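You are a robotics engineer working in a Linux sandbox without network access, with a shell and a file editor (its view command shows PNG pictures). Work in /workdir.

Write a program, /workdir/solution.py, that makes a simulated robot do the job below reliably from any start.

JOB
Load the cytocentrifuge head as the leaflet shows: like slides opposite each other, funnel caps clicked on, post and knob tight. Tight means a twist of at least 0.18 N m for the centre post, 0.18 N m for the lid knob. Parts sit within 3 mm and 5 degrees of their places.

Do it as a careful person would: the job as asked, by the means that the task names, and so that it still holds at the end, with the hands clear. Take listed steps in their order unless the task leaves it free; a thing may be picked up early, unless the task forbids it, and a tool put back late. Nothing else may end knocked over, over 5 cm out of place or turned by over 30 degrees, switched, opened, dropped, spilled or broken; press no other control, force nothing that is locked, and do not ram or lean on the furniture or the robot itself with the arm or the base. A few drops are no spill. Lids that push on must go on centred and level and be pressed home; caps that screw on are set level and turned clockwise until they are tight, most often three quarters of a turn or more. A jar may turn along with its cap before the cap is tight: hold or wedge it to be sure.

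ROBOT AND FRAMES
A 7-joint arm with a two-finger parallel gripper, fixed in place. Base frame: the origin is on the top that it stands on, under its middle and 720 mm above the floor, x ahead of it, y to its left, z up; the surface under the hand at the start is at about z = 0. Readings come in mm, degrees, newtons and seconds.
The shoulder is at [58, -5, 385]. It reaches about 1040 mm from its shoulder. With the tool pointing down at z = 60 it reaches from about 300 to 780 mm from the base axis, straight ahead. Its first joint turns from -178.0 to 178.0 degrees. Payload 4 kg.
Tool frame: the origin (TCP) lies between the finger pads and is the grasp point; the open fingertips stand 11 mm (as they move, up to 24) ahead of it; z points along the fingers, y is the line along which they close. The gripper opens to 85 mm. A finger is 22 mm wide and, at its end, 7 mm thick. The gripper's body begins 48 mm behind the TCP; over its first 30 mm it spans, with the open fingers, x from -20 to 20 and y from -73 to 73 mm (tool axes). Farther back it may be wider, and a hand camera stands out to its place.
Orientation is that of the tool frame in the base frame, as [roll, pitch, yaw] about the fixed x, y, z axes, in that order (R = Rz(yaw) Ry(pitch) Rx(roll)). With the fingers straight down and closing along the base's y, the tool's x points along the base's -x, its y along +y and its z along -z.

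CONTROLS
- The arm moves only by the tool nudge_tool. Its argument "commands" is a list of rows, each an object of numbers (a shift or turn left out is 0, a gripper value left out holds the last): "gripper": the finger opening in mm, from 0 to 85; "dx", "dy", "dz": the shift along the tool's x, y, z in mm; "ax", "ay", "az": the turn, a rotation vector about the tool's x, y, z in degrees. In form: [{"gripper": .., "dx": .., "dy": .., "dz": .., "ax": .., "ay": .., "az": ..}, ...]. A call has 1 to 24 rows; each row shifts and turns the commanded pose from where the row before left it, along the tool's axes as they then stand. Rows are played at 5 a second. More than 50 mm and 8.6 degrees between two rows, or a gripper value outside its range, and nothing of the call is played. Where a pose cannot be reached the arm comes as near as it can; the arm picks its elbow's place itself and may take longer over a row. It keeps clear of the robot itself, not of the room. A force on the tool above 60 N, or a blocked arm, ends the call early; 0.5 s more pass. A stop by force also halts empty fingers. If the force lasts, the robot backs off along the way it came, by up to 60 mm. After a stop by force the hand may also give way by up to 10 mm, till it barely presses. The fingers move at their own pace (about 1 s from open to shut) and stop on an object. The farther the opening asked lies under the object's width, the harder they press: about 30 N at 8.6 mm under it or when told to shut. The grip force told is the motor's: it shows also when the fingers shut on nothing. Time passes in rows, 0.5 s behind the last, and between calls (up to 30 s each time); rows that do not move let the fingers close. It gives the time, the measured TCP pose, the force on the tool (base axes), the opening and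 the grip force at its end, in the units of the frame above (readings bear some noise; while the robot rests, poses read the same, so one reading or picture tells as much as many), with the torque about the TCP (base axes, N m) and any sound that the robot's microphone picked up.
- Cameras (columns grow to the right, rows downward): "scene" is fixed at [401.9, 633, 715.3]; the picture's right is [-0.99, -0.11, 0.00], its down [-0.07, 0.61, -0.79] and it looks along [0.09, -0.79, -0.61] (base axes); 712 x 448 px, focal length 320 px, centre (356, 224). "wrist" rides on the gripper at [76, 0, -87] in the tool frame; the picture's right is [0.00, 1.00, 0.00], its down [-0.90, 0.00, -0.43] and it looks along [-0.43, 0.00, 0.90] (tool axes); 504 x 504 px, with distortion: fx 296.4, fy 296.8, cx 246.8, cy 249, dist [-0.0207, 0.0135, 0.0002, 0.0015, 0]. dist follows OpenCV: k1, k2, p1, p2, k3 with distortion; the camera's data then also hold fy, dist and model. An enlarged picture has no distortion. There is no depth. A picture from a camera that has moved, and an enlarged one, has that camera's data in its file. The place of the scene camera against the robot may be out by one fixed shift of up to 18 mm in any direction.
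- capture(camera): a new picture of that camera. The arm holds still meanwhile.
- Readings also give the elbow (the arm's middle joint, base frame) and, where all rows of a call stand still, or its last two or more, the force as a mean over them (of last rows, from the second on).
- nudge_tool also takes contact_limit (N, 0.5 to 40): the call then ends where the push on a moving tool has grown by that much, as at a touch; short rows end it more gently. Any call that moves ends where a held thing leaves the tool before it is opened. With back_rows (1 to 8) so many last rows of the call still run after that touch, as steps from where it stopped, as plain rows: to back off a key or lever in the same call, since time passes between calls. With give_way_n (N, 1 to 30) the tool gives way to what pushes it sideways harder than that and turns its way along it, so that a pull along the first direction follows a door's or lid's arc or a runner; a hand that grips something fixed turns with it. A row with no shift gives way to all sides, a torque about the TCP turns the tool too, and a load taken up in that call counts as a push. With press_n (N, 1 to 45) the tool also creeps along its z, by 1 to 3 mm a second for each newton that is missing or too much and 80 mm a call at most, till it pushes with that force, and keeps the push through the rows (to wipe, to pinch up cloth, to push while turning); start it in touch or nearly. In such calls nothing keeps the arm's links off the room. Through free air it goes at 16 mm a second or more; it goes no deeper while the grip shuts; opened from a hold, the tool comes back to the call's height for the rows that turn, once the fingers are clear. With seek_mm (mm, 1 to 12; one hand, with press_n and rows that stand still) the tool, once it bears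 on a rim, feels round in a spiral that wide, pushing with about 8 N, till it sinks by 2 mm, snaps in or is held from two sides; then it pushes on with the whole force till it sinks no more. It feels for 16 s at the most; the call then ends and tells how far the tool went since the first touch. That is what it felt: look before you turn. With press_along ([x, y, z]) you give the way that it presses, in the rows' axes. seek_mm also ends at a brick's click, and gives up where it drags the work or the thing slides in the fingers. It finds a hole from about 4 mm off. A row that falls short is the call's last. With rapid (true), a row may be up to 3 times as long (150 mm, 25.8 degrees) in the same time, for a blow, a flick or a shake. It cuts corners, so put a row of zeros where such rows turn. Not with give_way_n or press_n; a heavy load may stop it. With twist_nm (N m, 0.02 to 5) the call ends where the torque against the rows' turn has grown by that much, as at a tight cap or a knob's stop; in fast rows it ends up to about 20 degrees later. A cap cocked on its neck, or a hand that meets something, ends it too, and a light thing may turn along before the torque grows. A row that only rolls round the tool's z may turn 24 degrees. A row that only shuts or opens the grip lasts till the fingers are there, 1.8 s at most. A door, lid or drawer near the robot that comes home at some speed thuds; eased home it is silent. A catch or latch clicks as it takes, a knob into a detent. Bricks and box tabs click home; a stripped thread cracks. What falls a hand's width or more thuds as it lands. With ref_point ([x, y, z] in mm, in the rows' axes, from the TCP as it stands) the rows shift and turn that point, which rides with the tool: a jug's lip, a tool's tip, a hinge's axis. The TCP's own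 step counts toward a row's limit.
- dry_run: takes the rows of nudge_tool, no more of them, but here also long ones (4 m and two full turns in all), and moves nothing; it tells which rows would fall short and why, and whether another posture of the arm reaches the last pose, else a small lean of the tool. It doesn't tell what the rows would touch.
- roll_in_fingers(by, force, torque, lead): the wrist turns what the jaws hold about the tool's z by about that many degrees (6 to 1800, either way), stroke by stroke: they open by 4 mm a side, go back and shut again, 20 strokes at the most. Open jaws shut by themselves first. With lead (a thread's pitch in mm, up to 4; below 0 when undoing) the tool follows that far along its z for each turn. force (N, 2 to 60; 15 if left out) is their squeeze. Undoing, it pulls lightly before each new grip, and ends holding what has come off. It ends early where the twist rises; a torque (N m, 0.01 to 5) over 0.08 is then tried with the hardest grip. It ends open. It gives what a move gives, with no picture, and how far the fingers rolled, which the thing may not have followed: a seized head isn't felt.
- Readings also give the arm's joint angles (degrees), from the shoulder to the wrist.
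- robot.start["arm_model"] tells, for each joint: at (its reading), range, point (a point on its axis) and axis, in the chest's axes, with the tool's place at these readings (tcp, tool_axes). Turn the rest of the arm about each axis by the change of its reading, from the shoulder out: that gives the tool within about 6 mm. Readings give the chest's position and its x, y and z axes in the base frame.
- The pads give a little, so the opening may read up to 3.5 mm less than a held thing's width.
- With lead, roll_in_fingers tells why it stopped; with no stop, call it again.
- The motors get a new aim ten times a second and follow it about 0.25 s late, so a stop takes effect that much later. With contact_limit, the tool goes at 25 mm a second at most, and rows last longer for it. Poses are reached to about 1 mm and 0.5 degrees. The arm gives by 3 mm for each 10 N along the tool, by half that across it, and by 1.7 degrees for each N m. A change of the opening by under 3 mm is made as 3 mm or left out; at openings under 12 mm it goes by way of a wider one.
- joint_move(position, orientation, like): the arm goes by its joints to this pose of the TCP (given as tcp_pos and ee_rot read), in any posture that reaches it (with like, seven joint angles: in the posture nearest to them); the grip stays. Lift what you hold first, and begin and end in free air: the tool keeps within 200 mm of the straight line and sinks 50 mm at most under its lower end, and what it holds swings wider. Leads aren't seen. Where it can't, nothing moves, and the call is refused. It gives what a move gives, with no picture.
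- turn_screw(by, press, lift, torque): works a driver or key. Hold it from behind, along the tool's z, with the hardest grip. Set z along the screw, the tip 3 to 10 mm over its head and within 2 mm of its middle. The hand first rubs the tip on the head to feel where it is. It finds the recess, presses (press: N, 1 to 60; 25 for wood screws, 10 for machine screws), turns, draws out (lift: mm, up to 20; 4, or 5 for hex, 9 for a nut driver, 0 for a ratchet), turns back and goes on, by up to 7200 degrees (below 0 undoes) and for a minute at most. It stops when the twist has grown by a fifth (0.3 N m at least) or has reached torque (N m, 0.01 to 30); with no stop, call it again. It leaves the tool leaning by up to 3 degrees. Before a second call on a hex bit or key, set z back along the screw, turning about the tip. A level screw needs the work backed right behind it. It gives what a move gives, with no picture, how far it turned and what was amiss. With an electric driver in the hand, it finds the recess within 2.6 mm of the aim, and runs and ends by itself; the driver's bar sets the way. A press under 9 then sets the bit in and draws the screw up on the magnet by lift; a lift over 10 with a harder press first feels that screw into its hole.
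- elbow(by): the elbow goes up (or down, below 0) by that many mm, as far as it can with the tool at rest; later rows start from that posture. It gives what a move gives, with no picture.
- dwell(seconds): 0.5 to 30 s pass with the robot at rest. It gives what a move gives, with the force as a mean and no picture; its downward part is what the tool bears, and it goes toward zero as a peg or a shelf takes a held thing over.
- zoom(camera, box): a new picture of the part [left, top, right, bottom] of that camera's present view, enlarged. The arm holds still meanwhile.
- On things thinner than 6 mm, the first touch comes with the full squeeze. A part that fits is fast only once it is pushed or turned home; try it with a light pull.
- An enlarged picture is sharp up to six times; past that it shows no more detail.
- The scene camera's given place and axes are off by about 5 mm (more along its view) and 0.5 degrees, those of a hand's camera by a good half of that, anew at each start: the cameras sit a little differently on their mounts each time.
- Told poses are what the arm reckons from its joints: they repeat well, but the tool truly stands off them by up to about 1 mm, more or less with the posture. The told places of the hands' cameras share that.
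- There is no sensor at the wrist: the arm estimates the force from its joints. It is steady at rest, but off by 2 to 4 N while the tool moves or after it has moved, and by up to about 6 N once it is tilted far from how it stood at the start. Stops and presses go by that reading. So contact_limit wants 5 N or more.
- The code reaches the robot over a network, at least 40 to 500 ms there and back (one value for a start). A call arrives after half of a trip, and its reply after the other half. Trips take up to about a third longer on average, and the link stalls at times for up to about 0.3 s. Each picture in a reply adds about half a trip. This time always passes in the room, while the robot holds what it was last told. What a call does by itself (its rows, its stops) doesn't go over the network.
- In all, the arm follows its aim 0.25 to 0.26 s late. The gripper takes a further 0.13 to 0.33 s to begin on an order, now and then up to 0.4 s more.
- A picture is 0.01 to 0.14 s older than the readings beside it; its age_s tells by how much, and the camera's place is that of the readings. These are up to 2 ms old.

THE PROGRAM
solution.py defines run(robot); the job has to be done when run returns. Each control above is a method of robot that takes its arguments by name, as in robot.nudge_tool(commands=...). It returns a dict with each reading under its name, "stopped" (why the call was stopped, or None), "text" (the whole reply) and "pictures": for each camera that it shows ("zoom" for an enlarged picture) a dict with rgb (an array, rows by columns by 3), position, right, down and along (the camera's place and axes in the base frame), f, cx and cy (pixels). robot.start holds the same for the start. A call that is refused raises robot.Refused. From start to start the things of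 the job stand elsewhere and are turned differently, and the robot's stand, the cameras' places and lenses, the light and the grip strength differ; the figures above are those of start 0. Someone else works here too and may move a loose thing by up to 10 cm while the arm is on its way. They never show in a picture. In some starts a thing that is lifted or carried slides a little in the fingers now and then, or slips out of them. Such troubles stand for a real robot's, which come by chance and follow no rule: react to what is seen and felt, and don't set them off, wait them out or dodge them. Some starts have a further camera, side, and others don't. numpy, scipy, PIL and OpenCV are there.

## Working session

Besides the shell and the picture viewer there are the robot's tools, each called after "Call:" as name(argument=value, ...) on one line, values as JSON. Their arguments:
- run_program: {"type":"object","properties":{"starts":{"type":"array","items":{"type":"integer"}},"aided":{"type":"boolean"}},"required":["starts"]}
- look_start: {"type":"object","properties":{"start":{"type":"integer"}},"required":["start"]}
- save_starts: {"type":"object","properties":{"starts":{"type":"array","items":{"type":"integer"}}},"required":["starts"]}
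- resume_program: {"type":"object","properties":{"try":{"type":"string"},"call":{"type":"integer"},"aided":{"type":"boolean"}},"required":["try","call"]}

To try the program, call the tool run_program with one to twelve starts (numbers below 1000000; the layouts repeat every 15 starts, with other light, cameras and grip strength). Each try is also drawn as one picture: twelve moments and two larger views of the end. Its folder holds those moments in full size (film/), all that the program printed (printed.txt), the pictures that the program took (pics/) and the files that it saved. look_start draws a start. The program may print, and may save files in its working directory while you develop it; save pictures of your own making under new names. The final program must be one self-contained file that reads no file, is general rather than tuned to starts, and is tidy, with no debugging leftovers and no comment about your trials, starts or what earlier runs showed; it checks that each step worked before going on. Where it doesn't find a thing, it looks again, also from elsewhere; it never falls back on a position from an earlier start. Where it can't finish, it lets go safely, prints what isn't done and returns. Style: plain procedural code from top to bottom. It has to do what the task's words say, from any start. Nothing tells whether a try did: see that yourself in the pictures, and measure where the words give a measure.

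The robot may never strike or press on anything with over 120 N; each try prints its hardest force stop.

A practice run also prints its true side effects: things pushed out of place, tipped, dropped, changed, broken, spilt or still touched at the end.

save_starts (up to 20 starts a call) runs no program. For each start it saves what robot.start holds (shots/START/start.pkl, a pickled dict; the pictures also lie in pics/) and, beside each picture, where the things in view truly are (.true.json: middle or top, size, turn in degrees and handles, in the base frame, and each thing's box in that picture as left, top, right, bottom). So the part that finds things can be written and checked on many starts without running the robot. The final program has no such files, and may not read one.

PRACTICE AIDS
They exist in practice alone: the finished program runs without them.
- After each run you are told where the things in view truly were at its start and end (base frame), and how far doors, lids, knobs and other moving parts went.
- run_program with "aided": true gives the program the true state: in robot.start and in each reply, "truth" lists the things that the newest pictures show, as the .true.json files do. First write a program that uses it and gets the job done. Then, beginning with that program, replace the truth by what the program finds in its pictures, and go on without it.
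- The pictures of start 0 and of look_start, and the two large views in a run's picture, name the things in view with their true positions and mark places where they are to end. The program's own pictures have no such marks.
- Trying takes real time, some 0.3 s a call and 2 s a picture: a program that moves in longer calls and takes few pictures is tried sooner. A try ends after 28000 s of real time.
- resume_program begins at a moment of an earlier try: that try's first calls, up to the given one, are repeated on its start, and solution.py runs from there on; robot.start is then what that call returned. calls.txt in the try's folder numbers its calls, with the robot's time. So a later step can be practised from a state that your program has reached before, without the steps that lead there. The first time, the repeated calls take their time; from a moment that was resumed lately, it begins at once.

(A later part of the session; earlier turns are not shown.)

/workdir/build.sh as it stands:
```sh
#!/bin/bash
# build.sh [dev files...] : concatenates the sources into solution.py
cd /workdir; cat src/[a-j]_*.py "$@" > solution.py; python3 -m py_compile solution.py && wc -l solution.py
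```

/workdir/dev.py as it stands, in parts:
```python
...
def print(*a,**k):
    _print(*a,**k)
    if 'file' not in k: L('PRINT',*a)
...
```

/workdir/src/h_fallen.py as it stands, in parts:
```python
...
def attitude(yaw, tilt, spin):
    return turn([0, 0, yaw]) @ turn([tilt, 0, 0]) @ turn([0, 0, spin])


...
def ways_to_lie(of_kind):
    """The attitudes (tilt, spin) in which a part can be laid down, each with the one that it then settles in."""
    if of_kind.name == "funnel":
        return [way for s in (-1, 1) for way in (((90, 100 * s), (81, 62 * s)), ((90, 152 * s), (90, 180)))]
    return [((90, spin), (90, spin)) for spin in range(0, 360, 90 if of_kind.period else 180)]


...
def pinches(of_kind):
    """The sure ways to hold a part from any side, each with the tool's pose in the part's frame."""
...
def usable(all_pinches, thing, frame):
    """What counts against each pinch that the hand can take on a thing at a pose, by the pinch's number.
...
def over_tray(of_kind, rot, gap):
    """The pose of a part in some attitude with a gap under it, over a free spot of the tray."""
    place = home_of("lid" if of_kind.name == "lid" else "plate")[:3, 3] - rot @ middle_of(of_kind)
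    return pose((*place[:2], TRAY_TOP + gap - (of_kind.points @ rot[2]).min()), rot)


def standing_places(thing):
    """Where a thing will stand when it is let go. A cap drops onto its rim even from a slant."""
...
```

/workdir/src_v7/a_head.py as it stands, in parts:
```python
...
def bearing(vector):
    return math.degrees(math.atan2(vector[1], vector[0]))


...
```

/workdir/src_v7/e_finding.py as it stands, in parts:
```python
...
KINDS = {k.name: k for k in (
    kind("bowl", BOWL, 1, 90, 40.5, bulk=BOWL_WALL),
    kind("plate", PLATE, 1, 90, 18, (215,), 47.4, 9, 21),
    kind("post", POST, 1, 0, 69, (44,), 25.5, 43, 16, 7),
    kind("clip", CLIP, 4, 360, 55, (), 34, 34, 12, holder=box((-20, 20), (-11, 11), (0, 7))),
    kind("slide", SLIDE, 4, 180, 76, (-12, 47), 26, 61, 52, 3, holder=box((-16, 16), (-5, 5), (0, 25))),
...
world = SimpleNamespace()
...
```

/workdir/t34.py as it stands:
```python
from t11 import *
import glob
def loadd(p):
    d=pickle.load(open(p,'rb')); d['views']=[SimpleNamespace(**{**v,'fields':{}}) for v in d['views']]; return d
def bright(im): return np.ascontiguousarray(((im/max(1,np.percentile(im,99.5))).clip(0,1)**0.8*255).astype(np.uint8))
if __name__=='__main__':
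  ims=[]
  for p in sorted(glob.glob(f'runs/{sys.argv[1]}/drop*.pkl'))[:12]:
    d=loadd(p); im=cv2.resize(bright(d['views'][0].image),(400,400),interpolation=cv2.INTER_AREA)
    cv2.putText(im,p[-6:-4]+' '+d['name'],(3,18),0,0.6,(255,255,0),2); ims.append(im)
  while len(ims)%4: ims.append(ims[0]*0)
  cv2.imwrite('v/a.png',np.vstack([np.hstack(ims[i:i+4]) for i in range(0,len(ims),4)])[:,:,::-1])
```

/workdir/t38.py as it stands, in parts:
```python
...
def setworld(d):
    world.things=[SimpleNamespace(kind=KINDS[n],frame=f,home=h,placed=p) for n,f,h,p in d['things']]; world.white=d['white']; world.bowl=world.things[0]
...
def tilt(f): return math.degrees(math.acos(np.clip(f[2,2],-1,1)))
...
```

Call:
run_program(starts=[60,61,62,63,64,65,66,67,68,69])

```text
start 60: the program ran to its end; ended at 1005 s after 455 calls; force stops 0; side effects: none; picture: runs/034_start60/film.png
truly, at the start (base frame, mm): rotor bowl middle [550.0, -19.0, 26.0], turned 136.0 degrees; carrier plate middle [312.0, 75.0, 16.0], turned 135.0 degrees; slide clip middle [489.0, 166.0, 33.0], turned 135.0 degrees; cell slide middle [445.0, 123.0, 42.0], turned 135.0 degrees; sample funnel middle [899.0, -206.0, 37.0], turned 139.0 degrees; slide clip middle [440.0, 216.0, 33.0], turned 135.0 degrees; cell slide middle [347.0, 222.0, 42.0], turned 135.0 degrees; sample funnel middle [846.0, -160.0, 37.0], turned 139.0 degrees; slide clip middle [391.0, 266.0, 33.0], turned 135.0 degrees; cell slide middle [396.0, 172.0, 42.0], turned 135.0 degrees; sample funnel middle [793.0, -114.0, 37.0], turned 139.0 degrees; slide clip middle [342.0, 316.0, 33.0], turned 135.0 degrees; cell slide middle [298.0, 272.0, 42.0], turned 135.0 degrees; sample funnel middle [740.0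, -68.0, 37.0], turned 139.0 degrees; rotor lid middle [729.0, -302.0, 52.0], turned 139.0 degrees; funnel cap middle [677.0, -125.0, 10.0], turned 139.0 degrees
truly, at the end (base frame, mm): rotor bowl middle [550.0, -19.0, 26.0], turned 136.0 degrees; carrier plate middle [551.0, -19.0, 24.0], turned 137.0 degrees; slide clip middle [499.0, 29.0, 47.0], turned 47.0 degrees; cell slide middle [501.0, -73.0, 62.0], turned 137.0 degrees; sample funnel middle [511.0, 18.0, 57.0], turned 47.0 degrees; slide clip middle [503.0, -70.0, 47.0], turned 137.0 degrees; cell slide middle [606.0, -70.0, 62.0], turned -133.0 degrees; sample funnel middle [589.0, 20.0, 57.0], turned -43.0 degrees; slide clip middle [599.0, 32.0, 47.0], turned -43.0 degrees; cell slide middle [603.0, 35.0, 62.0], turned -43.0 degrees; sample funnel middle [591.0, -56.0, 57.0], turned -133.0 degrees; slide clip middle [602.0, -67.0, 47.0], turned -133.0 degrees; cell slide middle [497.0, 33.0, 62.0], turned 47.0 degrees; sample funnel middle [514.0, -59.0, 57.0], turned 137.0 degrees; rotor lid middle [551.0, -19.0, 80.0], turned 165.0 degrees; funnel cap middle [515.0, 15.0, 87.0], turned 105.0 degrees
the head is loaded
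real 1124 s

start 61: the program ran to its end; ended at 1518 s after 482 calls; force stops 0; side effects: none; picture: runs/034_start61/film.png
truly, at the start (base frame, mm): rotor bowl middle [556.0, -9.0, 26.0], turned 140.0 degrees; carrier plate middle [357.0, 124.0, 16.0], turned 136.0 degrees; slide clip middle [532.0, 218.0, 33.0], turned 136.0 degrees; cell slide middle [489.0, 174.0, 42.0], turned 136.0 degrees; sample funnel middle [934.0, -197.0, 37.0], turned 132.0 degrees; slide clip middle [482.0, 267.0, 33.0], turned 136.0 degrees; cell slide middle [389.0, 271.0, 42.0], turned 136.0 degrees; sample funnel middle [887.0, -145.0, 37.0], turned 132.0 degrees; slide clip middle [432.0, 316.0, 33.0], turned 136.0 degrees; cell slide middle [439.0, 223.0, 42.0], turned 136.0 degrees; sample funnel middle [840.0, -94.0, 37.0], turned 132.0 degrees; slide clip middle [382.0, 365.0, 33.0], turned 136.0 degrees; cell slide middle [339.0, 320.0, 42.0], turned 136.0 degrees; sample funnel middle [793.0, -42.0, 37.0], turned 132.0 degrees; rotor lid middle [754.0, -273.0, 52.0], turned 132.0 degrees; funnel cap middle [724.0, -91.0, 10.0], turned 132.0 degrees
truly, at the end (base frame, mm): rotor bowl middle [556.0, -9.0, 26.0], turned 140.0 degrees; carrier plate middle [557.0, -9.0, 24.0], turned 140.0 degrees; slide clip middle [504.0, 36.0, 47.0], turned 49.0 degrees; cell slide middle [509.0, -67.0, 62.0], turned 139.0 degrees; sample funnel middle [934.0, -197.0, 37.0], turned 132.0 degrees; slide clip middle [512.0, -63.0, 47.0], turned 139.0 degrees; cell slide middle [615.0, -57.0, 62.0], turned -130.0 degrees; sample funnel middle [887.0, -145.0, 37.0], turned 132.0 degrees; slide clip middle [603.0, 44.0, 47.0], turned -40.0 degrees; sample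 funnel middle [592.0, 32.0, 57.0], turned -40.0 degrees; slide clip middle [611.0, -54.0, 47.0], turned -130.0 degrees; cell slide middle [501.0, 39.0, 62.0], turned 49.0 degrees; sample funnel middle [351.0, 121.0, 15.0], turned -141.0 degrees; rotor lid middle [754.0, -273.0, 52.0], turned 132.0 degrees; funnel cap middle [724.0, -91.0, 10.0], turned 132.0 degrees; funnel cap middle [682.0, -129.0, 10.0], turned 132.0 degrees
the funnel has slipped out of the fingers
the funnel has slipped out of the fingers
the fallen funnel cannot be stood up
not done: funnels, caps, lid, knob
real 1802 s

start 62: the program ran to its end; ended at 1359 s after 510 calls; force stops 0; side effects: none; picture: runs/034_start62/film.png
truly, at the start (base frame, mm): rotor bowl middle [523.0, -42.0, 26.0], turned 135.0 degrees; carrier plate middle [312.0, 87.0, 16.0], turned 131.0 degrees; slide clip middle [495.0, 166.0, 33.0], turned 131.0 degrees; cell slide middle [448.0, 125.0, 42.0], turned 131.0 degrees; sample funnel middle [901.0, -230.0, 37.0], turned 132.0 degrees; slide clip middle [449.0, 219.0, 33.0], turned 131.0 degrees; cell slide middle [356.0, 231.0, 42.0], turned 131.0 degrees; sample funnel middle [854.0, -178.0, 37.0], turned 132.0 degrees; slide clip middle [403.0, 272.0, 33.0], turned 131.0 degrees; cell slide middle [402.0, 178.0, 42.0], turned 131.0 degrees; sample funnel middle [808.0, -126.0, 37.0], turned 132.0 degrees; slide clip middle [357.0, 325.0, 33.0], turned 131.0 degrees; cell slide middle [311.0, 284.0, 42.0], turned 131.0 degrees; sample funnel middle [761.0, -74.0, 37.0], turned 132.0 degrees; rotor lid middle [721.0, -305.0, 52.0], turned 132.0 degrees; funnel cap middle [691.0, -123.0, 10.0], turned 132.0 degrees
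truly, at the end (base frame, mm): rotor bowl middle [523.0, -43.0, 26.0], turned 135.0 degrees; carrier plate middle [524.0, -42.0, 24.0], turned 134.0 degrees; slide clip middle [475.0, 8.0, 47.0], turned 44.0 degrees; cell slide middle [471.0, -95.0, 62.0], turned 134.0 degrees; sample funnel middle [486.0, -3.0, 57.0], turned 44.0 degrees; slide clip middle [474.0, -92.0, 47.0], turned 134.0 degrees; cell slide middle [472.0, 10.0, 62.0], turned 44.0 degrees; sample funnel middle [563.0, -5.0, 57.0], turned -46.0 degrees; slide clip middle [573.0, -93.0, 47.0], turned -136.0 degrees; cell slide middle [577.0, 9.0, 62.0], turned -46.0 degrees; sample funnel middle [562.0, -81.0, 57.0], turned -136.0 degrees; slide clip middle [574.0, 6.0, 47.0], turned -46.0 degrees; cell slide middle [576.0, -95.0, 62.0], turned -136.0 degrees; sample funnel middle [486.0, -81.0, 57.0], turned 134.0 degrees; rotor lid middle [524.0, -43.0, 80.0], turned 152.0 degrees; funnel cap middle [490.0, -7.0, 87.0], turned 106.0 degrees
the post has slipped out of the fingers
the clip has slipped out of the fingers
the head is loaded
real 1351 s

start 63: the program ran to its end; ended at 1454 s after 519 calls; force stops 0; side effects: none; picture: runs/034_start63/film.png
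truly, at the start (base frame, mm): rotor bowl middle [581.0, 14.0, 26.0], turned 136.0 degrees; carrier plate middle [353.0, 131.0, 16.0], turned 131.0 degrees; slide clip middle [535.0, 212.0, 33.0], turned 131.0 degrees; cell slide middle [488.0, 171.0, 42.0], turned 131.0 degrees; sample funnel middle [937.0, -159.0, 37.0], turned 137.0 degrees; slide clip middle [489.0, 264.0, 33.0], turned 131.0 degrees; cell slide middle [396.0, 276.0, 42.0], turned 131.0 degrees; sample funnel middle [886.0, -112.0, 37.0], turned 137.0 degrees; slide clip middle [442.0, 317.0, 33.0], turned 131.0 degrees; cell slide middle [442.0, 223.0, 42.0], turned 131.0 degrees; sample funnel middle [834.0, -65.0, 37.0], turned 137.0 degrees; slide clip middle [396.0, 369.0, 33.0], turned 131.0 degrees; cell slide middle [349.0, 328.0, 42.0], turned 131.0 degrees; sample funnel middle [783.0, -17.0, 37.0], turned 137.0 degrees; rotor lid middle [765.0, -251.0, 52.0], turned 137.0 degrees; funnel cap middle [718.0, -73.0, 10.0], turned 137.0 degrees
truly, at the end (base frame, mm): rotor bowl middle [581.0, 14.0, 26.0], turned 135.0 degrees; carrier plate middle [582.0, 14.0, 24.0], turned 136.0 degrees; slide clip middle [532.0, -37.0, 47.0], turned 136.0 degrees; cell slide middle [530.0, -39.0, 62.0], turned 136.0 degrees; sample funnel middle [544.0, -26.0, 57.0], turned 136.0 degrees; slide clip middle [531.0, 63.0, 47.0], turned 46.0 degrees; cell slide middle [529.0, 66.0, 62.0], turned 46.0 degrees; sample funnel middle [543.0, 52.0, 57.0], turned 46.0 degrees; slide clip middle [631.0, 64.0, 47.0], turned -44.0 degrees; cell slide middle [634.0, 66.0, 62.0], turned -44.0 degrees; sample funnel middle [620.0, 52.0, 57.0], turned -44.0 degrees; slide clip middle [632.0, -35.0, 47.0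], turned -134.0 degrees; cell slide middle [635.0, -38.0, 62.0], turned -134.0 degrees; sample funnel middle [621.0, -24.0, 57.0], turned -134.0 degrees; rotor lid middle [582.0, 14.0, 80.0], turned 163.0 degrees; funnel cap middle [548.0, -22.0, 87.0], turned -170.0 degrees
the head is loaded
real 1441 s

start 64: the program ran to its end; ended at 1057 s after 430 calls; force stops 0; side effects: none; picture: runs/034_start64/film.png
truly, at the start (base frame, mm): rotor bowl middle [450.0, -27.0, 26.0], turned 40.0 degrees; carrier plate middle [580.0, 177.0, 16.0], turned 45.0 degrees; slide clip middle [672.0, 0.0, 33.0], turned 45.0 degrees; cell slide middle [628.0, 44.0, 42.0], turned 45.0 degrees; sample funnel middle [288.0, -411.0, 37.0], turned 44.0 degrees; slide clip middle [721.0, 49.0, 33.0], turned 45.0 degrees; cell slide middle [727.0, 143.0, 42.0], turned 45.0 degrees; sample funnel middle [338.0, -362.0, 37.0], turned 44.0 degrees; slide clip middle [771.0, 99.0, 33.0], turned 45.0 degrees; cell slide middle [677.0, 93.0, 42.0], turned 45.0 degrees; sample funnel middle [388.0, -313.0, 37.0], turned 44.0 degrees; slide clip middle [820.0, 148.0, 33.0], turned 45.0 degrees; cell slide middle [776.0, 192.0, 42.0], turned 45.0 degrees; sample funnel middle [438.0, -264.0, 37.0], turned 44.0 degrees; rotor lid middle [205.0, -234.0, 52.0], turned 44.0 degrees; funnel cap middle [386.0, -197.0, 10.0], turned 44.0 degrees
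truly, at the end (base frame, mm): rotor bowl middle [450.0, -27.0, 26.0], turned 40.0 degrees; carrier plate middle [450.0, -27.0, 24.0], turned 40.0 degrees; slide clip middle [504.0, 18.0, 47.0], turned -50.0 degrees; cell slide middle [404.0, 30.0, 62.0], turned 40.0 degrees; sample funnel middle [486.0, -68.0, 57.0], turned -140.0 degrees; slide clip middle [496.0, -80.0, 47.0], turned -140.0 degrees; cell slide middle [394.0, -76.0, 62.0], turned 130.0 degrees; sample funnel middle [410.0, -63.0, 57.0], turned 130.0 degrees; slide clip middle [405.0, 27.0, 47.0], turned 40.0 degrees; cell slide middle [499.0, -84.0, 62.0], turned -140.0 degrees; sample funnel middle [416.0, 15.0, 57.0], turned 40.0 degrees; slide clip middle [397.0, -72.0, 47.0], turned 130.0 degrees; cell slide middle [508.0, 21.0, 62.0], turned -50.0 degrees; sample funnel middle [492.0, 8.0, 57.0], turned -50.0 degrees; rotor lid middle [451.0, -27.0, 80.0], turned 100.0 degrees; funnel cap middle [414.0, -59.0, 87.0], turned 109.0 degrees
the head is loaded
real 1139 s

start 65: the program ran to its end; ended at 1206 s after 456 calls; force stops 1, the hardest at 60 N; side effects: none; picture: runs/034_start65/film.png
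truly, at the start (base frame, mm): rotor bowl middle [523.0, -42.0, 26.0], turned 135.0 degrees; carrier plate middle [326.0, 87.0, 16.0], turned 133.0 degrees; slide clip middle [505.0, 174.0, 33.0], turned 133.0 degrees; cell slide middle [460.0, 131.0, 42.0], turned 133.0 degrees; sample funnel middle [894.0, -199.0, 37.0], turned 139.0 degrees; slide clip middle [457.0, 225.0, 33.0], turned 133.0 degrees; cell slide middle [363.0, 233.0, 42.0], turned 133.0 degrees; sample funnel middle [841.0, -153.0, 37.0], turned 139.0 degrees; slide clip middle [408.0, 275.0, 33.0], turned 133.0 degrees; cell slide middle [412.0, 182.0, 42.0], turned 133.0 degrees; sample funnel middle [788.0, -108.0, 37.0], turned 139.0 degrees; slide clip middle [360.0, 326.0, 33.0], turned 133.0 degrees; cell slide middle [315.0, 283.0, 42.0], turned 133.0 degrees; sample funnel middle [735.0, -62.0, 37.0], turned 139.0 degrees; rotor lid middle [724.0, -296.0, 52.0], turned 139.0 degrees; funnel cap middle [672.0, -119.0, 10.0], turned 139.0 degrees
truly, at the end (base frame, mm): rotor bowl middle [523.0, -42.0, 26.0], turned 135.0 degrees; carrier plate middle [524.0, -42.0, 24.0], turned 135.0 degrees; slide clip middle [474.0, 7.0, 47.0], turned 45.0 degrees; cell slide middle [471.0, -94.0, 62.0], turned 135.0 degrees; sample funnel middle [485.0, -3.0, 57.0], turned 45.0 degrees; slide clip middle [474.0, -92.0, 47.0], turned 135.0 degrees; cell slide middle [577.0, -94.0, 62.0], turned -135.0 degrees; sample funnel middle [563.0, -4.0, 57.0], turned -45.0 degrees; slide clip middle [574.0, 7.0, 47.0], turned -45.0 degrees; cell slide middle [577.0, 10.0, 62.0], turned -45.0 degrees; sample funnel middle [563.0, -80.0, 57.0], turned -135.0 degrees; slide clip middle [574.0, -92.0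, 47.0], turned -135.0 degrees; cell slide middle [471.0, 10.0, 62.0], turned 45.0 degrees; sample funnel middle [486.0, -81.0, 57.0], turned 135.0 degrees; rotor lid middle [524.0, -42.0, 80.0], turned 163.0 degrees; funnel cap middle [489.0, -7.0, 87.0], turned 104.0 degrees
the head is loaded
real 1308 s

start 66: the program ran to its end; ended at 1130 s after 464 calls; force stops 0; side effects: none; picture: runs/034_start66/film.png
truly, at the start (base frame, mm): rotor bowl middle [501.0, -57.0, 26.0], turned 135.0 degrees; carrier plate middle [282.0, 56.0, 16.0], turned 133.0 degrees; slide clip middle [462.0, 142.0, 33.0], turned 133.0 degrees; cell slide middle [416.0, 99.0, 42.0], turned 133.0 degrees; sample funnel middle [879.0, -302.0, 37.0], turned 128.0 degrees; slide clip middle [414.0, 193.0, 33.0], turned 133.0 degrees; cell slide middle [321.0, 202.0, 42.0], turned 133.0 degrees; sample funnel middle [836.0, -247.0, 37.0], turned 128.0 degrees; slide clip middle [366.0, 244.0, 33.0], turned 133.0 degrees; cell slide middle [369.0, 151.0, 42.0], turned 133.0 degrees; sample funnel middle [792.0, -192.0, 37.0], turned 128.0 degrees; slide clip middle [319.0, 295.0, 33.0], turned 133.0 degrees; cell slide middle [273.0, 253.0, 42.0], turned 133.0 degrees; sample funnel middle [749.0, -137.0, 37.0], turned 128.0 degrees; rotor lid middle [694.0, -365.0, 52.0], turned 128.0 degrees; funnel cap middle [676.0, -182.0, 10.0], turned 128.0 degrees
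truly, at the end (base frame, mm): rotor bowl middle [501.0, -57.0, 26.0], turned 135.0 degrees; carrier plate middle [501.0, -58.0, 24.0], turned 136.0 degrees; slide clip middle [451.0, -9.0, 47.0], turned 46.0 degrees; cell slide middle [449.0, -112.0, 62.0], turned 135.0 degrees; sample funnel middle [462.0, -20.0, 57.0], turned 46.0 degrees; slide clip middle [452.0, -108.0, 47.0], turned 135.0 degrees; cell slide middle [448.0, -7.0, 62.0], turned 46.0 degrees; sample funnel middle [540.0, -20.0, 57.0], turned -44.0 degrees; slide clip middle [551.0, -107.0, 47.0], turned -134.0 degrees; cell slide middle [554.0, -5.0, 62.0], turned -44.0 degrees; sample funnel middle [540.0, -96.0, 57.0], turned -134.0 degrees; slide clip middle [550.0, -8.0, 47.0], turned -44.0 degrees; cell slide middle [554.0, -109.0, 62.0], turned -134.0 degrees; sample funnel middle [464.0, -97.0, 57.0], turned 135.0 degrees; rotor lid middle [501.0, -58.0, 80.0], turned 137.0 degrees; funnel cap middle [466.0, -23.0, 87.0], turned 99.0 degrees
the head is loaded
real 1207 s

start 67: the program ran to its end; ended at 1132 s after 496 calls; force stops 0; side effects: none; picture: runs/034_start67/film.png
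truly, at the start (base frame, mm): rotor bowl middle [559.0, -78.0, 26.0], turned 135.0 degrees; carrier plate middle [357.0, 61.0, 16.0], turned 131.0 degrees; slide clip middle [540.0, 140.0, 33.0], turned 131.0 degrees; cell slide middle [493.0, 99.0, 42.0], turned 131.0 degrees; sample funnel middle [929.0, -252.0, 37.0], turned 138.0 degrees; slide clip middle [494.0, 193.0, 33.0], turned 131.0 degrees; cell slide middle [402.0, 205.0, 42.0], turned 131.0 degrees; sample funnel middle [878.0, -205.0, 37.0], turned 138.0 degrees; slide clip middle [449.0, 246.0, 33.0], turned 131.0 degrees; cell slide middle [448.0, 152.0, 42.0], turned 131.0 degrees; sample funnel middle [826.0, -158.0, 37.0], turned 138.0 degrees; slide clip middle [403.0, 299.0, 33.0], turned 131.0 degrees; cell slide middle [356.0, 258.0, 42.0], turned 131.0 degrees; sample funnel middle [774.0, -110.0, 37.0], turned 138.0 degrees; rotor lid middle [757.0, -344.0, 52.0], turned 138.0 degrees; funnel cap middle [710.0, -166.0, 10.0], turned 138.0 degrees
truly, at the end (base frame, mm): rotor bowl middle [559.0, -78.0, 26.0], turned 135.0 degrees; carrier plate middle [559.0, -78.0, 24.0], turned 135.0 degrees; slide clip middle [510.0, -28.0, 47.0], turned 45.0 degrees; cell slide middle [612.0, -131.0, 62.0], turned -135.0 degrees; sample funnel middle [521.0, -39.0, 57.0], turned 45.0 degrees; slide clip middle [510.0, -128.0, 47.0], turned 135.0 degrees; cell slide middle [613.0, -26.0, 62.0], turned -45.0 degrees; sample funnel middle [521.0, -117.0, 57.0], turned 135.0 degrees; slide clip middle [609.0, -28.0, 47.0], turned -45.0 degrees; cell slide middle [507.0, -25.0, 62.0], turned 45.0 degrees; sample funnel middle [598.0, -40.0, 57.0], turned -45.0 degrees; slide clip middle [609.0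, -128.0, 47.0], turned -135.0 degrees; cell slide middle [507.0, -131.0, 62.0], turned 135.0 degrees; sample funnel middle [598.0, -116.0, 57.0], turned -135.0 degrees; rotor lid middle [560.0, -78.0, 80.0], turned 146.0 degrees; funnel cap middle [525.0, -43.0, 87.0], turned 118.0 degrees
the head is loaded
real 1196 s

start 68: the program ran to its end; ended at 1041 s after 446 calls; force stops 0; side effects: none; picture: runs/034_start68/film.png
truly, at the start (base frame, mm): rotor bowl middle [547.0, -17.0, 26.0], turned 138.0 degrees; carrier plate middle [323.0, 93.0, 16.0], turned 136.0 degrees; slide clip middle [498.0, 189.0, 33.0], turned 136.0 degrees; cell slide middle [455.0, 144.0, 42.0], turned 136.0 degrees; sample funnel middle [906.0, -217.0, 37.0], turned 136.0 degrees; slide clip middle [448.0, 238.0, 33.0], turned 136.0 degrees; cell slide middle [354.0, 241.0, 42.0], turned 136.0 degrees; sample funnel middle [856.0, -169.0, 37.0], turned 136.0 degrees; slide clip middle [397.0, 286.0, 33.0], turned 136.0 degrees; cell slide middle [405.0, 193.0, 42.0], turned 136.0 degrees; sample funnel middle [806.0, -120.0, 37.0], turned 136.0 degrees; slide clip middle [347.0, 334.0, 33.0], turned 136.0 degrees; cell slide middle [304.0, 290.0, 42.0], turned 136.0 degrees; sample funnel middle [755.0, -71.0, 37.0], turned 136.0 degrees; rotor lid middle [731.0, -304.0, 52.0], turned 136.0 degrees; funnel cap middle [690.0, -125.0, 10.0], turned 136.0 degrees
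truly, at the end (base frame, mm): rotor bowl middle [548.0, -17.0, 26.0], turned 138.0 degrees; carrier plate middle [548.0, -17.0, 24.0], turned 138.0 degrees; slide clip middle [496.0, 30.0, 47.0], turned 48.0 degrees; cell slide middle [498.0, -72.0, 62.0], turned 137.0 degrees; sample funnel middle [507.0, 20.0, 57.0], turned 48.0 degrees; slide clip middle [501.0, -69.0, 47.0], turned 137.0 degrees; cell slide middle [604.0, -66.0, 62.0], turned -132.0 degrees; sample funnel middle [585.0, 23.0, 57.0], turned -42.0 degrees; slide clip middle [595.0, 35.0, 47.0], turned -42.0 degrees; cell slide middle [598.0, 38.0, 62.0], turned -42.0 degrees; sample funnel middle [589.0, -53.0, 57.0], turned -132.0 degrees; slide clip middle [601.0, -64.0, 47.0], turned -132.0 degrees; cell slide middle [493.0, 33.0, 62.0], turned 48.0 degrees; sample funnel middle [512.0, -58.0, 57.0], turned 137.0 degrees; rotor lid middle [549.0, -17.0, 80.0], turned 160.0 degrees; funnel cap middle [512.0, 16.0, 87.0], turned 103.0 degrees
the head is loaded
real 1138 s

start 69: the program ran to its end; ended at 1157 s after 447 calls; force stops 0; side effects: none; picture: runs/034_start69/film.png
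truly, at the start (base frame, mm): rotor bowl middle [500.0, -72.0, 26.0], turned 138.0 degrees; carrier plate middle [298.0, 55.0, 16.0], turned 137.0 degrees; slide clip middle [471.0, 154.0, 33.0], turned 137.0 degrees; cell slide middle [429.0, 108.0, 42.0], turned 137.0 degrees; sample funnel middle [865.0, -255.0, 37.0], turned 137.0 degrees; slide clip middle [419.0, 201.0, 33.0], turned 137.0 degrees; cell slide middle [326.0, 203.0, 42.0], turned 137.0 degrees; sample funnel middle [814.0, -208.0, 37.0], turned 137.0 degrees; slide clip middle [368.0, 248.0, 33.0], turned 137.0 degrees; cell slide middle [377.0, 155.0, 42.0], turned 137.0 degrees; sample funnel middle [762.0, -160.0, 37.0], turned 137.0 degrees; slide clip middle [316.0, 296.0, 33.0], turned 137.0 degrees; cell slide middle [274.0, 250.0, 42.0], turned 137.0 degrees; sample funnel middle [711.0, -113.0, 37.0], turned 137.0 degrees; rotor lid middle [693.0, -347.0, 52.0], turned 137.0 degrees; funnel cap middle [647.0, -168.0, 10.0], turned 137.0 degrees
truly, at the end (base frame, mm): rotor bowl middle [500.0, -72.0, 26.0], turned 138.0 degrees; carrier plate middle [501.0, -72.0, 24.0], turned 138.0 degrees; slide clip middle [449.0, -25.0, 47.0], turned 48.0 degrees; cell slide middle [452.0, -127.0, 62.0], turned 138.0 degrees; sample funnel middle [461.0, -35.0, 57.0], turned 48.0 degrees; slide clip middle [454.0, -124.0, 47.0], turned 138.0 degrees; cell slide middle [557.0, -121.0, 62.0], turned -132.0 degrees; sample funnel middle [538.0, -32.0, 57.0], turned -42.0 degrees; slide clip middle [548.0, -20.0, 47.0], turned -42.0 degrees; cell slide middle [552.0, -17.0, 62.0], turned -42.0 degrees; sample funnel middle [542.0, -108.0, 57.0], turned -132.0 degrees; slide clip middle [553.0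, -119.0, 47.0], turned -132.0 degrees; cell slide middle [445.0, -22.0, 62.0], turned 48.0 degrees; sample funnel middle [465.0, -113.0, 57.0], turned 138.0 degrees; rotor lid middle [501.0, -72.0, 80.0], turned 156.0 degrees; funnel cap middle [465.0, -39.0, 87.0], turned 111.0 degrees
the head is loaded
real 1236 s
```

```bash
cd /workdir; ls runs/034_start60/film | tr '\n' ' '; grep -E "PRINT|LIES|REGRASP|SNAP|TAKE funnel" runs/034_start61/log.txt | cut -c1-170; echo; grep -E "PRINT|LIES|REGRASP" runs/034_start62/log.txt | cut -c1-170; echo;  grep -E "SNAP|SURVEY|joint_move" runs/034_start63/log.txt | cut -c1-100; grep -c joint_move runs/034_start6*/log.txt; grep -n "above\|60 N" runs/034_start65/log.txt | cut -c1-250
```

```text
00_0s.png 01_24s.png 02_67s.png 03_102s.png 04_132s.png 05_170s.png 06_313s.png 07_388s.png 08_486s.png 09_607s.png 10_794s.png 11_1005s.png 58 SNAP found real 132s
73 SNAP plate real 154s
97 SNAP post real 264s
162 SNAP clips real 375s
226 SNAP slides real 500s
228 TAKE funnel (np.float64(67.5), -16, 0)
247 TAKE funnel (np.float64(67.5), -4, 0)
250 PRINT the funnel has slipped out of the fingers
265 LIES 95 funnel [795. -41.  30.] True [793. -42.  37.] tilt0 up[0. 0. 1.] low4.5 0.91
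268 TAKE funnel (np.float64(67.5), -4, 0)
272 PRINT the funnel has slipped out of the fingers
287 LIES 99 funnel [830. -51.  20.] True [831. -51.  19.] tilt84 up[0.99 0.13 0.1 ] low4.0 0.89
287 REGRASP funnel w 51.5 op 60.5 flaw -18 lean 23/5 -> [357. 124.  23.] tilt90 up[ 0.98 -0.17  0.  ] low7.0
305 LIES 100 funnel [358. 125.  20.] True [355. 121.  16.] tilt89 up[0.99 0.16 0.02] low4.1 0.91
305 REGRASP funnel w 51.5 op 60.5 flaw -18 lean 9/10 -> [357. 124.  23.] tilt90 up[ 0.98 -0.17  0.  ] low7.0
321 LIES 101 funnel [357. 124.  20.] True [353. 121.  16.] tilt89 up[0.99 0.16 0.01] low4.2 0.87
321 REGRASP funnel w 51.5 op 60.5 flaw -18 lean 9/10 -> [357. 124.  23.] tilt90 up[ 0.98 -0.17  0.  ] low7.0
337 LIES 102 funnel [357. 124.  20.] True [353. 121.  15.] tilt89 up[0.99 0.16 0.02] low3.9 0.91
337 REGRASP funnel w 51.5 op 60.5 flaw -18 lean 9/10 -> [357. 124.  23.] tilt90 up[ 0.98 -0.17  0.  ] low7.0
353 LIES 103 funnel [357. 123.  19.] True [354. 121.  15.] tilt89 up[0.99 0.16 0.02] low3.8 0.92
353 REGRASP funnel w 51.5 op 60.5 flaw -18 lean 9/10 -> [357. 124.  23.] tilt90 up[ 0.98 -0.17  0.  ] low7.0
369 LIES 104 funnel [357. 123.  27.] True [352. 119.  16.] tilt89 up[0.99 0.16 0.02] low4.2 0.92
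369 REGRASP funnel w 51.5 op 60.5 flaw -18 lean 9/10 -> [357. 124.  23.] tilt90 up[ 0.98 -0.17  0.  ] low7.0
385 LIES 105 funnel [357. 124.  20.] True [354. 121.  16.] tilt89 up[0.99 0.16 0.02] low4.6 0.93
385 REGRASP funnel w 51.5 op 60.5 flaw -18 lean 9/10 -> [357. 124.  23.] tilt90 up[ 0.98 -0.17  0.  ] low7.0
401 LIES 106 funnel [357. 124.  20.] True [353. 121.  16.] tilt89 up[0.99 0.16 0.02] low4.1 0.94
401 REGRASP funnel w 51.5 op 60.5 flaw -18 lean 9/10 -> [357. 124.  23.] tilt90 up[ 0.98 -0.17  0.  ] low7.0
417 LIES 107 funnel [357. 124.  19.] True [353. 123.  15.] tilt89 up[0.99 0.16 0.02] low3.6 0.95
417 REGRASP funnel w 51.5 op 60.5 flaw -18 lean 9/10 -> [357. 124.  23.] tilt90 up[ 0.98 -0.17  0.  ] low7.0
433 LIES 108 funnel [357. 124.  19.] True [354. 121.  15.] tilt89 up[0.99 0.16 0.02] low3.8 0.92
433 REGRASP funnel w 51.5 op 60.5 flaw -18 lean 9/10 -> [357. 124.  23.] tilt90 up[ 0.98 -0.17  0.  ] low7.0
449 LIES 109 funnel [356. 123.  19.] True [353. 121.  15.] tilt89 up[0.99 0.16 0.02] low3.9 0.95
449 REGRASP funnel w 51.5 op 60.5 flaw -18 lean 10/10 -> [357. 124.  23.] tilt90 up[ 0.98 -0.17  0.  ] low7.0
465 LIES 110 funnel [357. 124.  19.] True [354. 121.  16.] tilt89 up[0.99 0.17 0.02] low4.3 0.96
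465 REGRASP funnel w 51.5 op 60.5 flaw -13 lean 6/25 -> [357. 124.  23.] tilt90 up[ 0.98 -0.17  0.  ] low7.0
481 LIES 111 funnel [356. 125.  20.] True [351. 121.  15.] tilt89 up[0.99 0.16 0.02] low3.8 0.93
481 PRINT the fallen funnel cannot be stood up
482 PRINT not done: funnels, caps, lid, knob

93 PRINT the post has slipped out of the fingers
107 LIES 38 post [312.  88.  50.] True [313.  88.  57.] tilt0 up[-0.  0.  1.] low4.5 0.78
155 PRINT the clip has slipped out of the fingers
169 LIES 55 clip [451. 218.  30.] True [449. 219.  33.] tilt0 up[0. 0. 1.] low4.3 0.77
510 PRINT the head is loaded

28 SURVEY 0
58 SURVEY 1
92 SNAP found real 168s
109 SNAP plate real 201s
144 SNAP post real 414s
206 SNAP clips real 542s
271 SNAP slides real 691s
375 SNAP funnels real 936s
469 SNAP caps real 1165s
485 SNAP lid real 1202s
518 SNAP knob real 1440s
runs/034_start60/log.txt:0
runs/034_start61/log.txt:0
runs/034_start62/log.txt:0
runs/034_start63/log.txt:0
runs/034_start64/log.txt:0
runs/034_start65/log.txt:0
runs/034_start66/log.txt:0
runs/034_start67/log.txt:0
runs/034_start68/log.txt:0
runs/034_start69/log.txt:0
403:336 nudge_tool 2  t885/868 [492.8  -9.5 116.4] F [ 0.5 -1.   5.1] Tz -0.27 op 0.0 26.7 J [ 16  43  26 112 -35  32 -12] stopped in row 2: the force on the tool passed its limit at 60 N (the readings are from after the stop); the c
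```

```bash
cd /workdir && ./build.sh && cat > t52.py <<'EOF'
from t38 import *
d=loadd('runs/034_start61/f101.pkl'); setworld(d); k=KINDS['funnel']
for t in world.things: t.fallen=False
t=SimpleNamespace(kind=k,frame=d['frame'],home=d['home'],placed=False,fallen=True,shunned=[]); world.things.append(t)
P=pinches(k)
def ds(f): return 'tilt%.0f up%s axis%.0f'%(tilt(f),f[2,:3].round(2),bearing(f[:3,2]))
now=usable(P,t,t.frame); print(ds(t.frame),len(now),sorted({(P[n].width,round(180-tilt(t.frame@P[n].tool))) for n in now}))
goals=[(f,usable(P,t,f)) for f in standing_places(t)]; print([(f[:3,3].round(),len(c)) for f,c in goals])
rests=[]
for yaw,(laid,settled) in itertools.product(range(0,360,30),ways_to_lie(k)):
    fr=over_tray(k, attitude(yaw, *laid), 3), over_tray(k, attitude(yaw, *settled), 0)
    rests.append((fr[0],*(usable(P,t,f) for f in fr)))
for lvl in range(3):
    wanted=set().union(*(c for _,c in goals))
    print('level',lvl)
    for f,l,tk in rests:
        if wanted&tk.keys(): print('   ',ds(f),'laying',len(l),'common now',len(l.keys()&now.keys()),'next',len(wanted&tk.keys()),{P[n].width for n in wanted&tk.keys()})
    goals=[(f,l) for f,l,tk in rests if wanted&tk.keys()]
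EOF
python3 t52.py
```

```text
1818 solution.py
tilt89 up[0.99 0.16 0.01] axis122 18 [(21, 13), (51.5, 6), (51.5, 9)]
[(array([ 830., -103.,    4.]), 72), (array([783., -51.,   4.]), 121)]
level 0
    tilt90 up[ 0.98 -0.17  0.  ] axis-90 laying 140 common now 6 next 2 {21}
    tilt90 up[ 0.98 -0.17  0.  ] axis-60 laying 137 common now 6 next 2 {21}
    tilt90 up[ 0.98 -0.17  0.  ] axis-30 laying 137 common now 6 next 1 {21}
    tilt90 up[ 0.98 -0.17  0.  ] axis-0 laying 159 common now 18 next 2 {21}
    tilt90 up[ 0.98 -0.17  0.  ] axis30 laying 159 common now 18 next 2 {21}
    tilt90 up[ 0.98 -0.17  0.  ] axis60 laying 157 common now 18 next 2 {21}
    tilt90 up[ 0.98 -0.17  0.  ] axis90 laying 79 common now 18 next 2 {21}
    tilt90 up[ 0.98 -0.17  0.  ] axis120 laying 73 common now 18 next 2 {21}
level 1
    tilt90 up[ 0.98 -0.17  0.  ] axis-90 laying 140 common now 6 next 10 {51.5, 21}
    tilt90 up[ 0.98 -0.17  0.  ] axis-60 laying 137 common now 6 next 9 {51.5, 21}
    tilt90 up[ 0.98 -0.17  0.  ] axis-30 laying 137 common now 6 next 10 {51.5, 21}
    tilt90 up[-0.47 -0.88  0.  ] axis-0 laying 283 common now 0 next 16 {51.5}
    tilt90 up[ 0.98 -0.17  0.  ] axis-0 laying 159 common now 18 next 9 {51.5, 21}
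    tilt90 up[ 0.47 -0.88  0.  ] axis-0 laying 345 common now 0 next 16 {51.5}
    tilt90 up[-0.47 -0.88  0.  ] axis30 laying 357 common now 0 next 58 {51.5}
    tilt90 up[ 0.98 -0.17  0.  ] axis30 laying 159 common now 18 next 9 {51.5, 21}
    tilt90 up[ 0.47 -0.88  0.  ] axis30 laying 394 common now 3 next 58 {51.5}
    tilt90 up[-0.47 -0.88  0.  ] axis60 laying 363 common now 0 next 6 {51.5}
    tilt90 up[ 0.98 -0.17  0.  ] axis60 laying 157 common now 18 next 6 {21}
    tilt90 up[ 0.47 -0.88  0.  ] axis60 laying 340 common now 0 next 6 {51.5}
    tilt90 up[-0.47 -0.88  0.  ] axis90 laying 304 common now 0 next 49 {51.5}
    tilt90 up[ 0.98 -0.17  0.  ] axis90 laying 79 common now 18 next 6 {21}
    tilt90 up[ 0.47 -0.88  0.  ] axis90 laying 258 common now 0 next 49 {51.5}
    tilt90 up[-0.47 -0.88  0.  ] axis120 laying 308 common now 0 next 31 {51.5}
    tilt90 up[ 0.98 -0.17  0.  ] axis120 laying 73 common now 18 next 6 {21}
    tilt90 up[ 0.47 -0.88  0.  ] axis120 laying 241 common now 0 next 31 {51.5}
    tilt90 up[-0.47 -0.88  0.  ] axis150 laying 307 common now 0 next 34 {51.5}
    tilt90 up[ 0.98 -0.17  0.  ] axis150 laying 70 common now 18 next 6 {51.5, 21}
    tilt90 up[ 0.47 -0.88  0.  ] axis150 laying 204 common now 0 next 34 {51.5}
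    tilt90 up[-0.47 -0.88  0.  ] axis180 laying 340 common now 0 next 55 {51.5}
    tilt90 up[ 0.98 -0.17  0.  ] axis180 laying 110 common now 18 next 6 {51.5, 21}
    tilt90 up[ 0.47 -0.88  0.  ] axis180 laying 284 common now 3 next 55 {51.5}
    tilt90 up[-0.47 -0.88  0.  ] axis-150 laying 368 common now 0 next 43 {51.5}
    tilt90 up[ 0.98 -0.17  0.  ] axis-150 laying 150 common now 18 next 9 {51.5, 21}
    tilt90 up[ 0.47 -0.88  0.  ] axis-150 laying 336 common now 3 next 43 {51.5}
    tilt90 up[-0.47 -0.88  0.  ] axis-120 laying 283 common now 0 next 39 {51.5}
    tilt90 up[ 0.98 -0.17  0.  ] axis-120 laying 119 common now 16 next 8 {51.5, 21}
    tilt90 up[ 0.47 -0.88  0.  ] axis-120 laying 281 common now 0 next 39 {51.5}
level 2
    tilt90 up[-0.47 -0.88  0.  ] axis-90 laying 227 common now 0 next 257 {51.5, 21}
    tilt90 up[ 0.98 -0.17  0.  ] axis-90 laying 140 common now 6 next 10 {51.5, 21}
    tilt90 up[ 0.47 -0.88  0.  ] axis-90 laying 283 common now 0 next 257 {51.5, 21}
    tilt90 up[-0.47 -0.88  0.  ] axis-60 laying 248 common now 0 next 208 {51.5, 21}
    tilt90 up[ 0.98 -0.17  0.  ] axis-60 laying 137 common now 6 next 9 {51.5, 21}
    tilt90 up[ 0.47 -0.88  0.  ] axis-60 laying 296 common now 0 next 208 {51.5, 21}
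    tilt90 up[-0.47 -0.88  0.  ] axis-30 laying 221 common now 0 next 264 {51.5, 21}
    tilt90 up[ 0.98 -0.17  0.  ] axis-30 laying 137 common now 6 next 10 {51.5, 21}
    tilt90 up[ 0.47 -0.88  0.  ] axis-30 laying 295 common now 0 next 264 {51.5, 21}
    tilt90 up[-0.98 -0.17  0.  ] axis-0 laying 138 common now 0 next 1 {51.5}
    tilt90 up[-0.47 -0.88  0.  ] axis-0 laying 283 common now 0 next 331 {51.5, 21}
    tilt90 up[ 0.98 -0.17  0.  ] axis-0 laying 159 common now 18 next 9 {51.5, 21}
    tilt90 up[ 0.47 -0.88  0.  ] axis-0 laying 345 common now 0 next 331 {51.5, 21}
    tilt90 up[-0.98 -0.17  0.  ] axis30 laying 161 common now 0 next 3 {51.5}
    tilt90 up[-0.47 -0.88  0.  ] axis30 laying 357 common now 0 next 390 {51.5, 21}
    tilt90 up[ 0.98 -0.17  0.  ] axis30 laying 159 common now 18 next 9 {51.5, 21}
    tilt90 up[ 0.47 -0.88  0.  ] axis30 laying 394 common now 3 next 390 {51.5, 21}
    tilt90 up[-0.47 -0.88  0.  ] axis60 laying 363 common now 0 next 348 {51.5, 21}
    tilt90 up[ 0.98 -0.17  0.  ] axis60 laying 157 common now 18 next 6 {21}
    tilt90 up[ 0.47 -0.88  0.  ] axis60 laying 340 common now 0 next 348 {51.5, 21}
    tilt90 up[-0.98 -0.17  0.  ] axis90 laying 145 common now 0 next 3 {51.5}
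    tilt90 up[-0.47 -0.88  0.  ] axis90 laying 304 common now 0 next 261 {51.5, 21}
    tilt90 up[ 0.98 -0.17  0.  ] axis90 laying 79 common now 18 next 6 {21}
    tilt90 up[ 0.47 -0.88  0.  ] axis90 laying 258 common now 0 next 261 {51.5, 21}
    tilt90 up[-0.98 -0.17  0.  ] axis120 laying 140 common now 0 next 2 {51.5}
    tilt90 up[-0.47 -0.88  0.  ] axis120 laying 308 common now 0 next 230 {51.5, 21}
    tilt90 up[ 0.98 -0.17  0.  ] axis120 laying 73 common now 18 next 6 {21}
    tilt90 up[ 0.47 -0.88  0.  ] axis120 laying 241 common now 0 next 230 {51.5, 21}
    tilt90 up[-0.98 -0.17  0.  ] axis150 laying 140 common now 0 next 2 {51.5}
    tilt90 up[-0.47 -0.88  0.  ] axis150 laying 307 common now 0 next 246 {51.5, 21}
    tilt90 up[ 0.98 -0.17  0.  ] axis150 laying 70 common now 18 next 6 {51.5, 21}
    tilt90 up[ 0.47 -0.88  0.  ] axis150 laying 204 common now 0 next 246 {51.5, 21}
    tilt90 up[-0.98 -0.17  0.  ] axis180 laying 152 common now 0 next 3 {51.5}
    tilt90 up[-0.47 -0.88  0.  ] axis180 laying 340 common now 0 next 348 {51.5, 21}
    tilt90 up[ 0.98 -0.17  0.  ] axis180 laying 110 common now 18 next 6 {51.5, 21}
    tilt90 up[ 0.47 -0.88  0.  ] axis180 laying 284 common now 3 next 348 {51.5, 21}
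    tilt90 up[-0.98 -0.17  0.  ] axis-150 laying 152 common now 0 next 2 {51.5}
    tilt90 up[-0.47 -0.88  0.  ] axis-150 laying 368 common now 0 next 361 {51.5, 21}
    tilt90 up[ 0.98 -0.17  0.  ] axis-150 laying 150 common now 18 next 9 {51.5, 21}
    tilt90 up[ 0.47 -0.88  0.  ] axis-150 laying 336 common now 3 next 361 {51.5, 21}
    tilt90 up[-0.98 -0.17  0.  ] axis-120 laying 134 common now 0 next 3 {51.5}
    tilt90 up[-0.47 -0.88  0.  ] axis-120 laying 283 common now 0 next 271 {51.5, 21}
    tilt90 up[ 0.98 -0.17  0.  ] axis-120 laying 119 common now 16 next 8 {51.5, 21}
    tilt90 up[ 0.47 -0.88  0.  ] axis-120 laying 281 common now 0 next 271 {51.5, 21}
```

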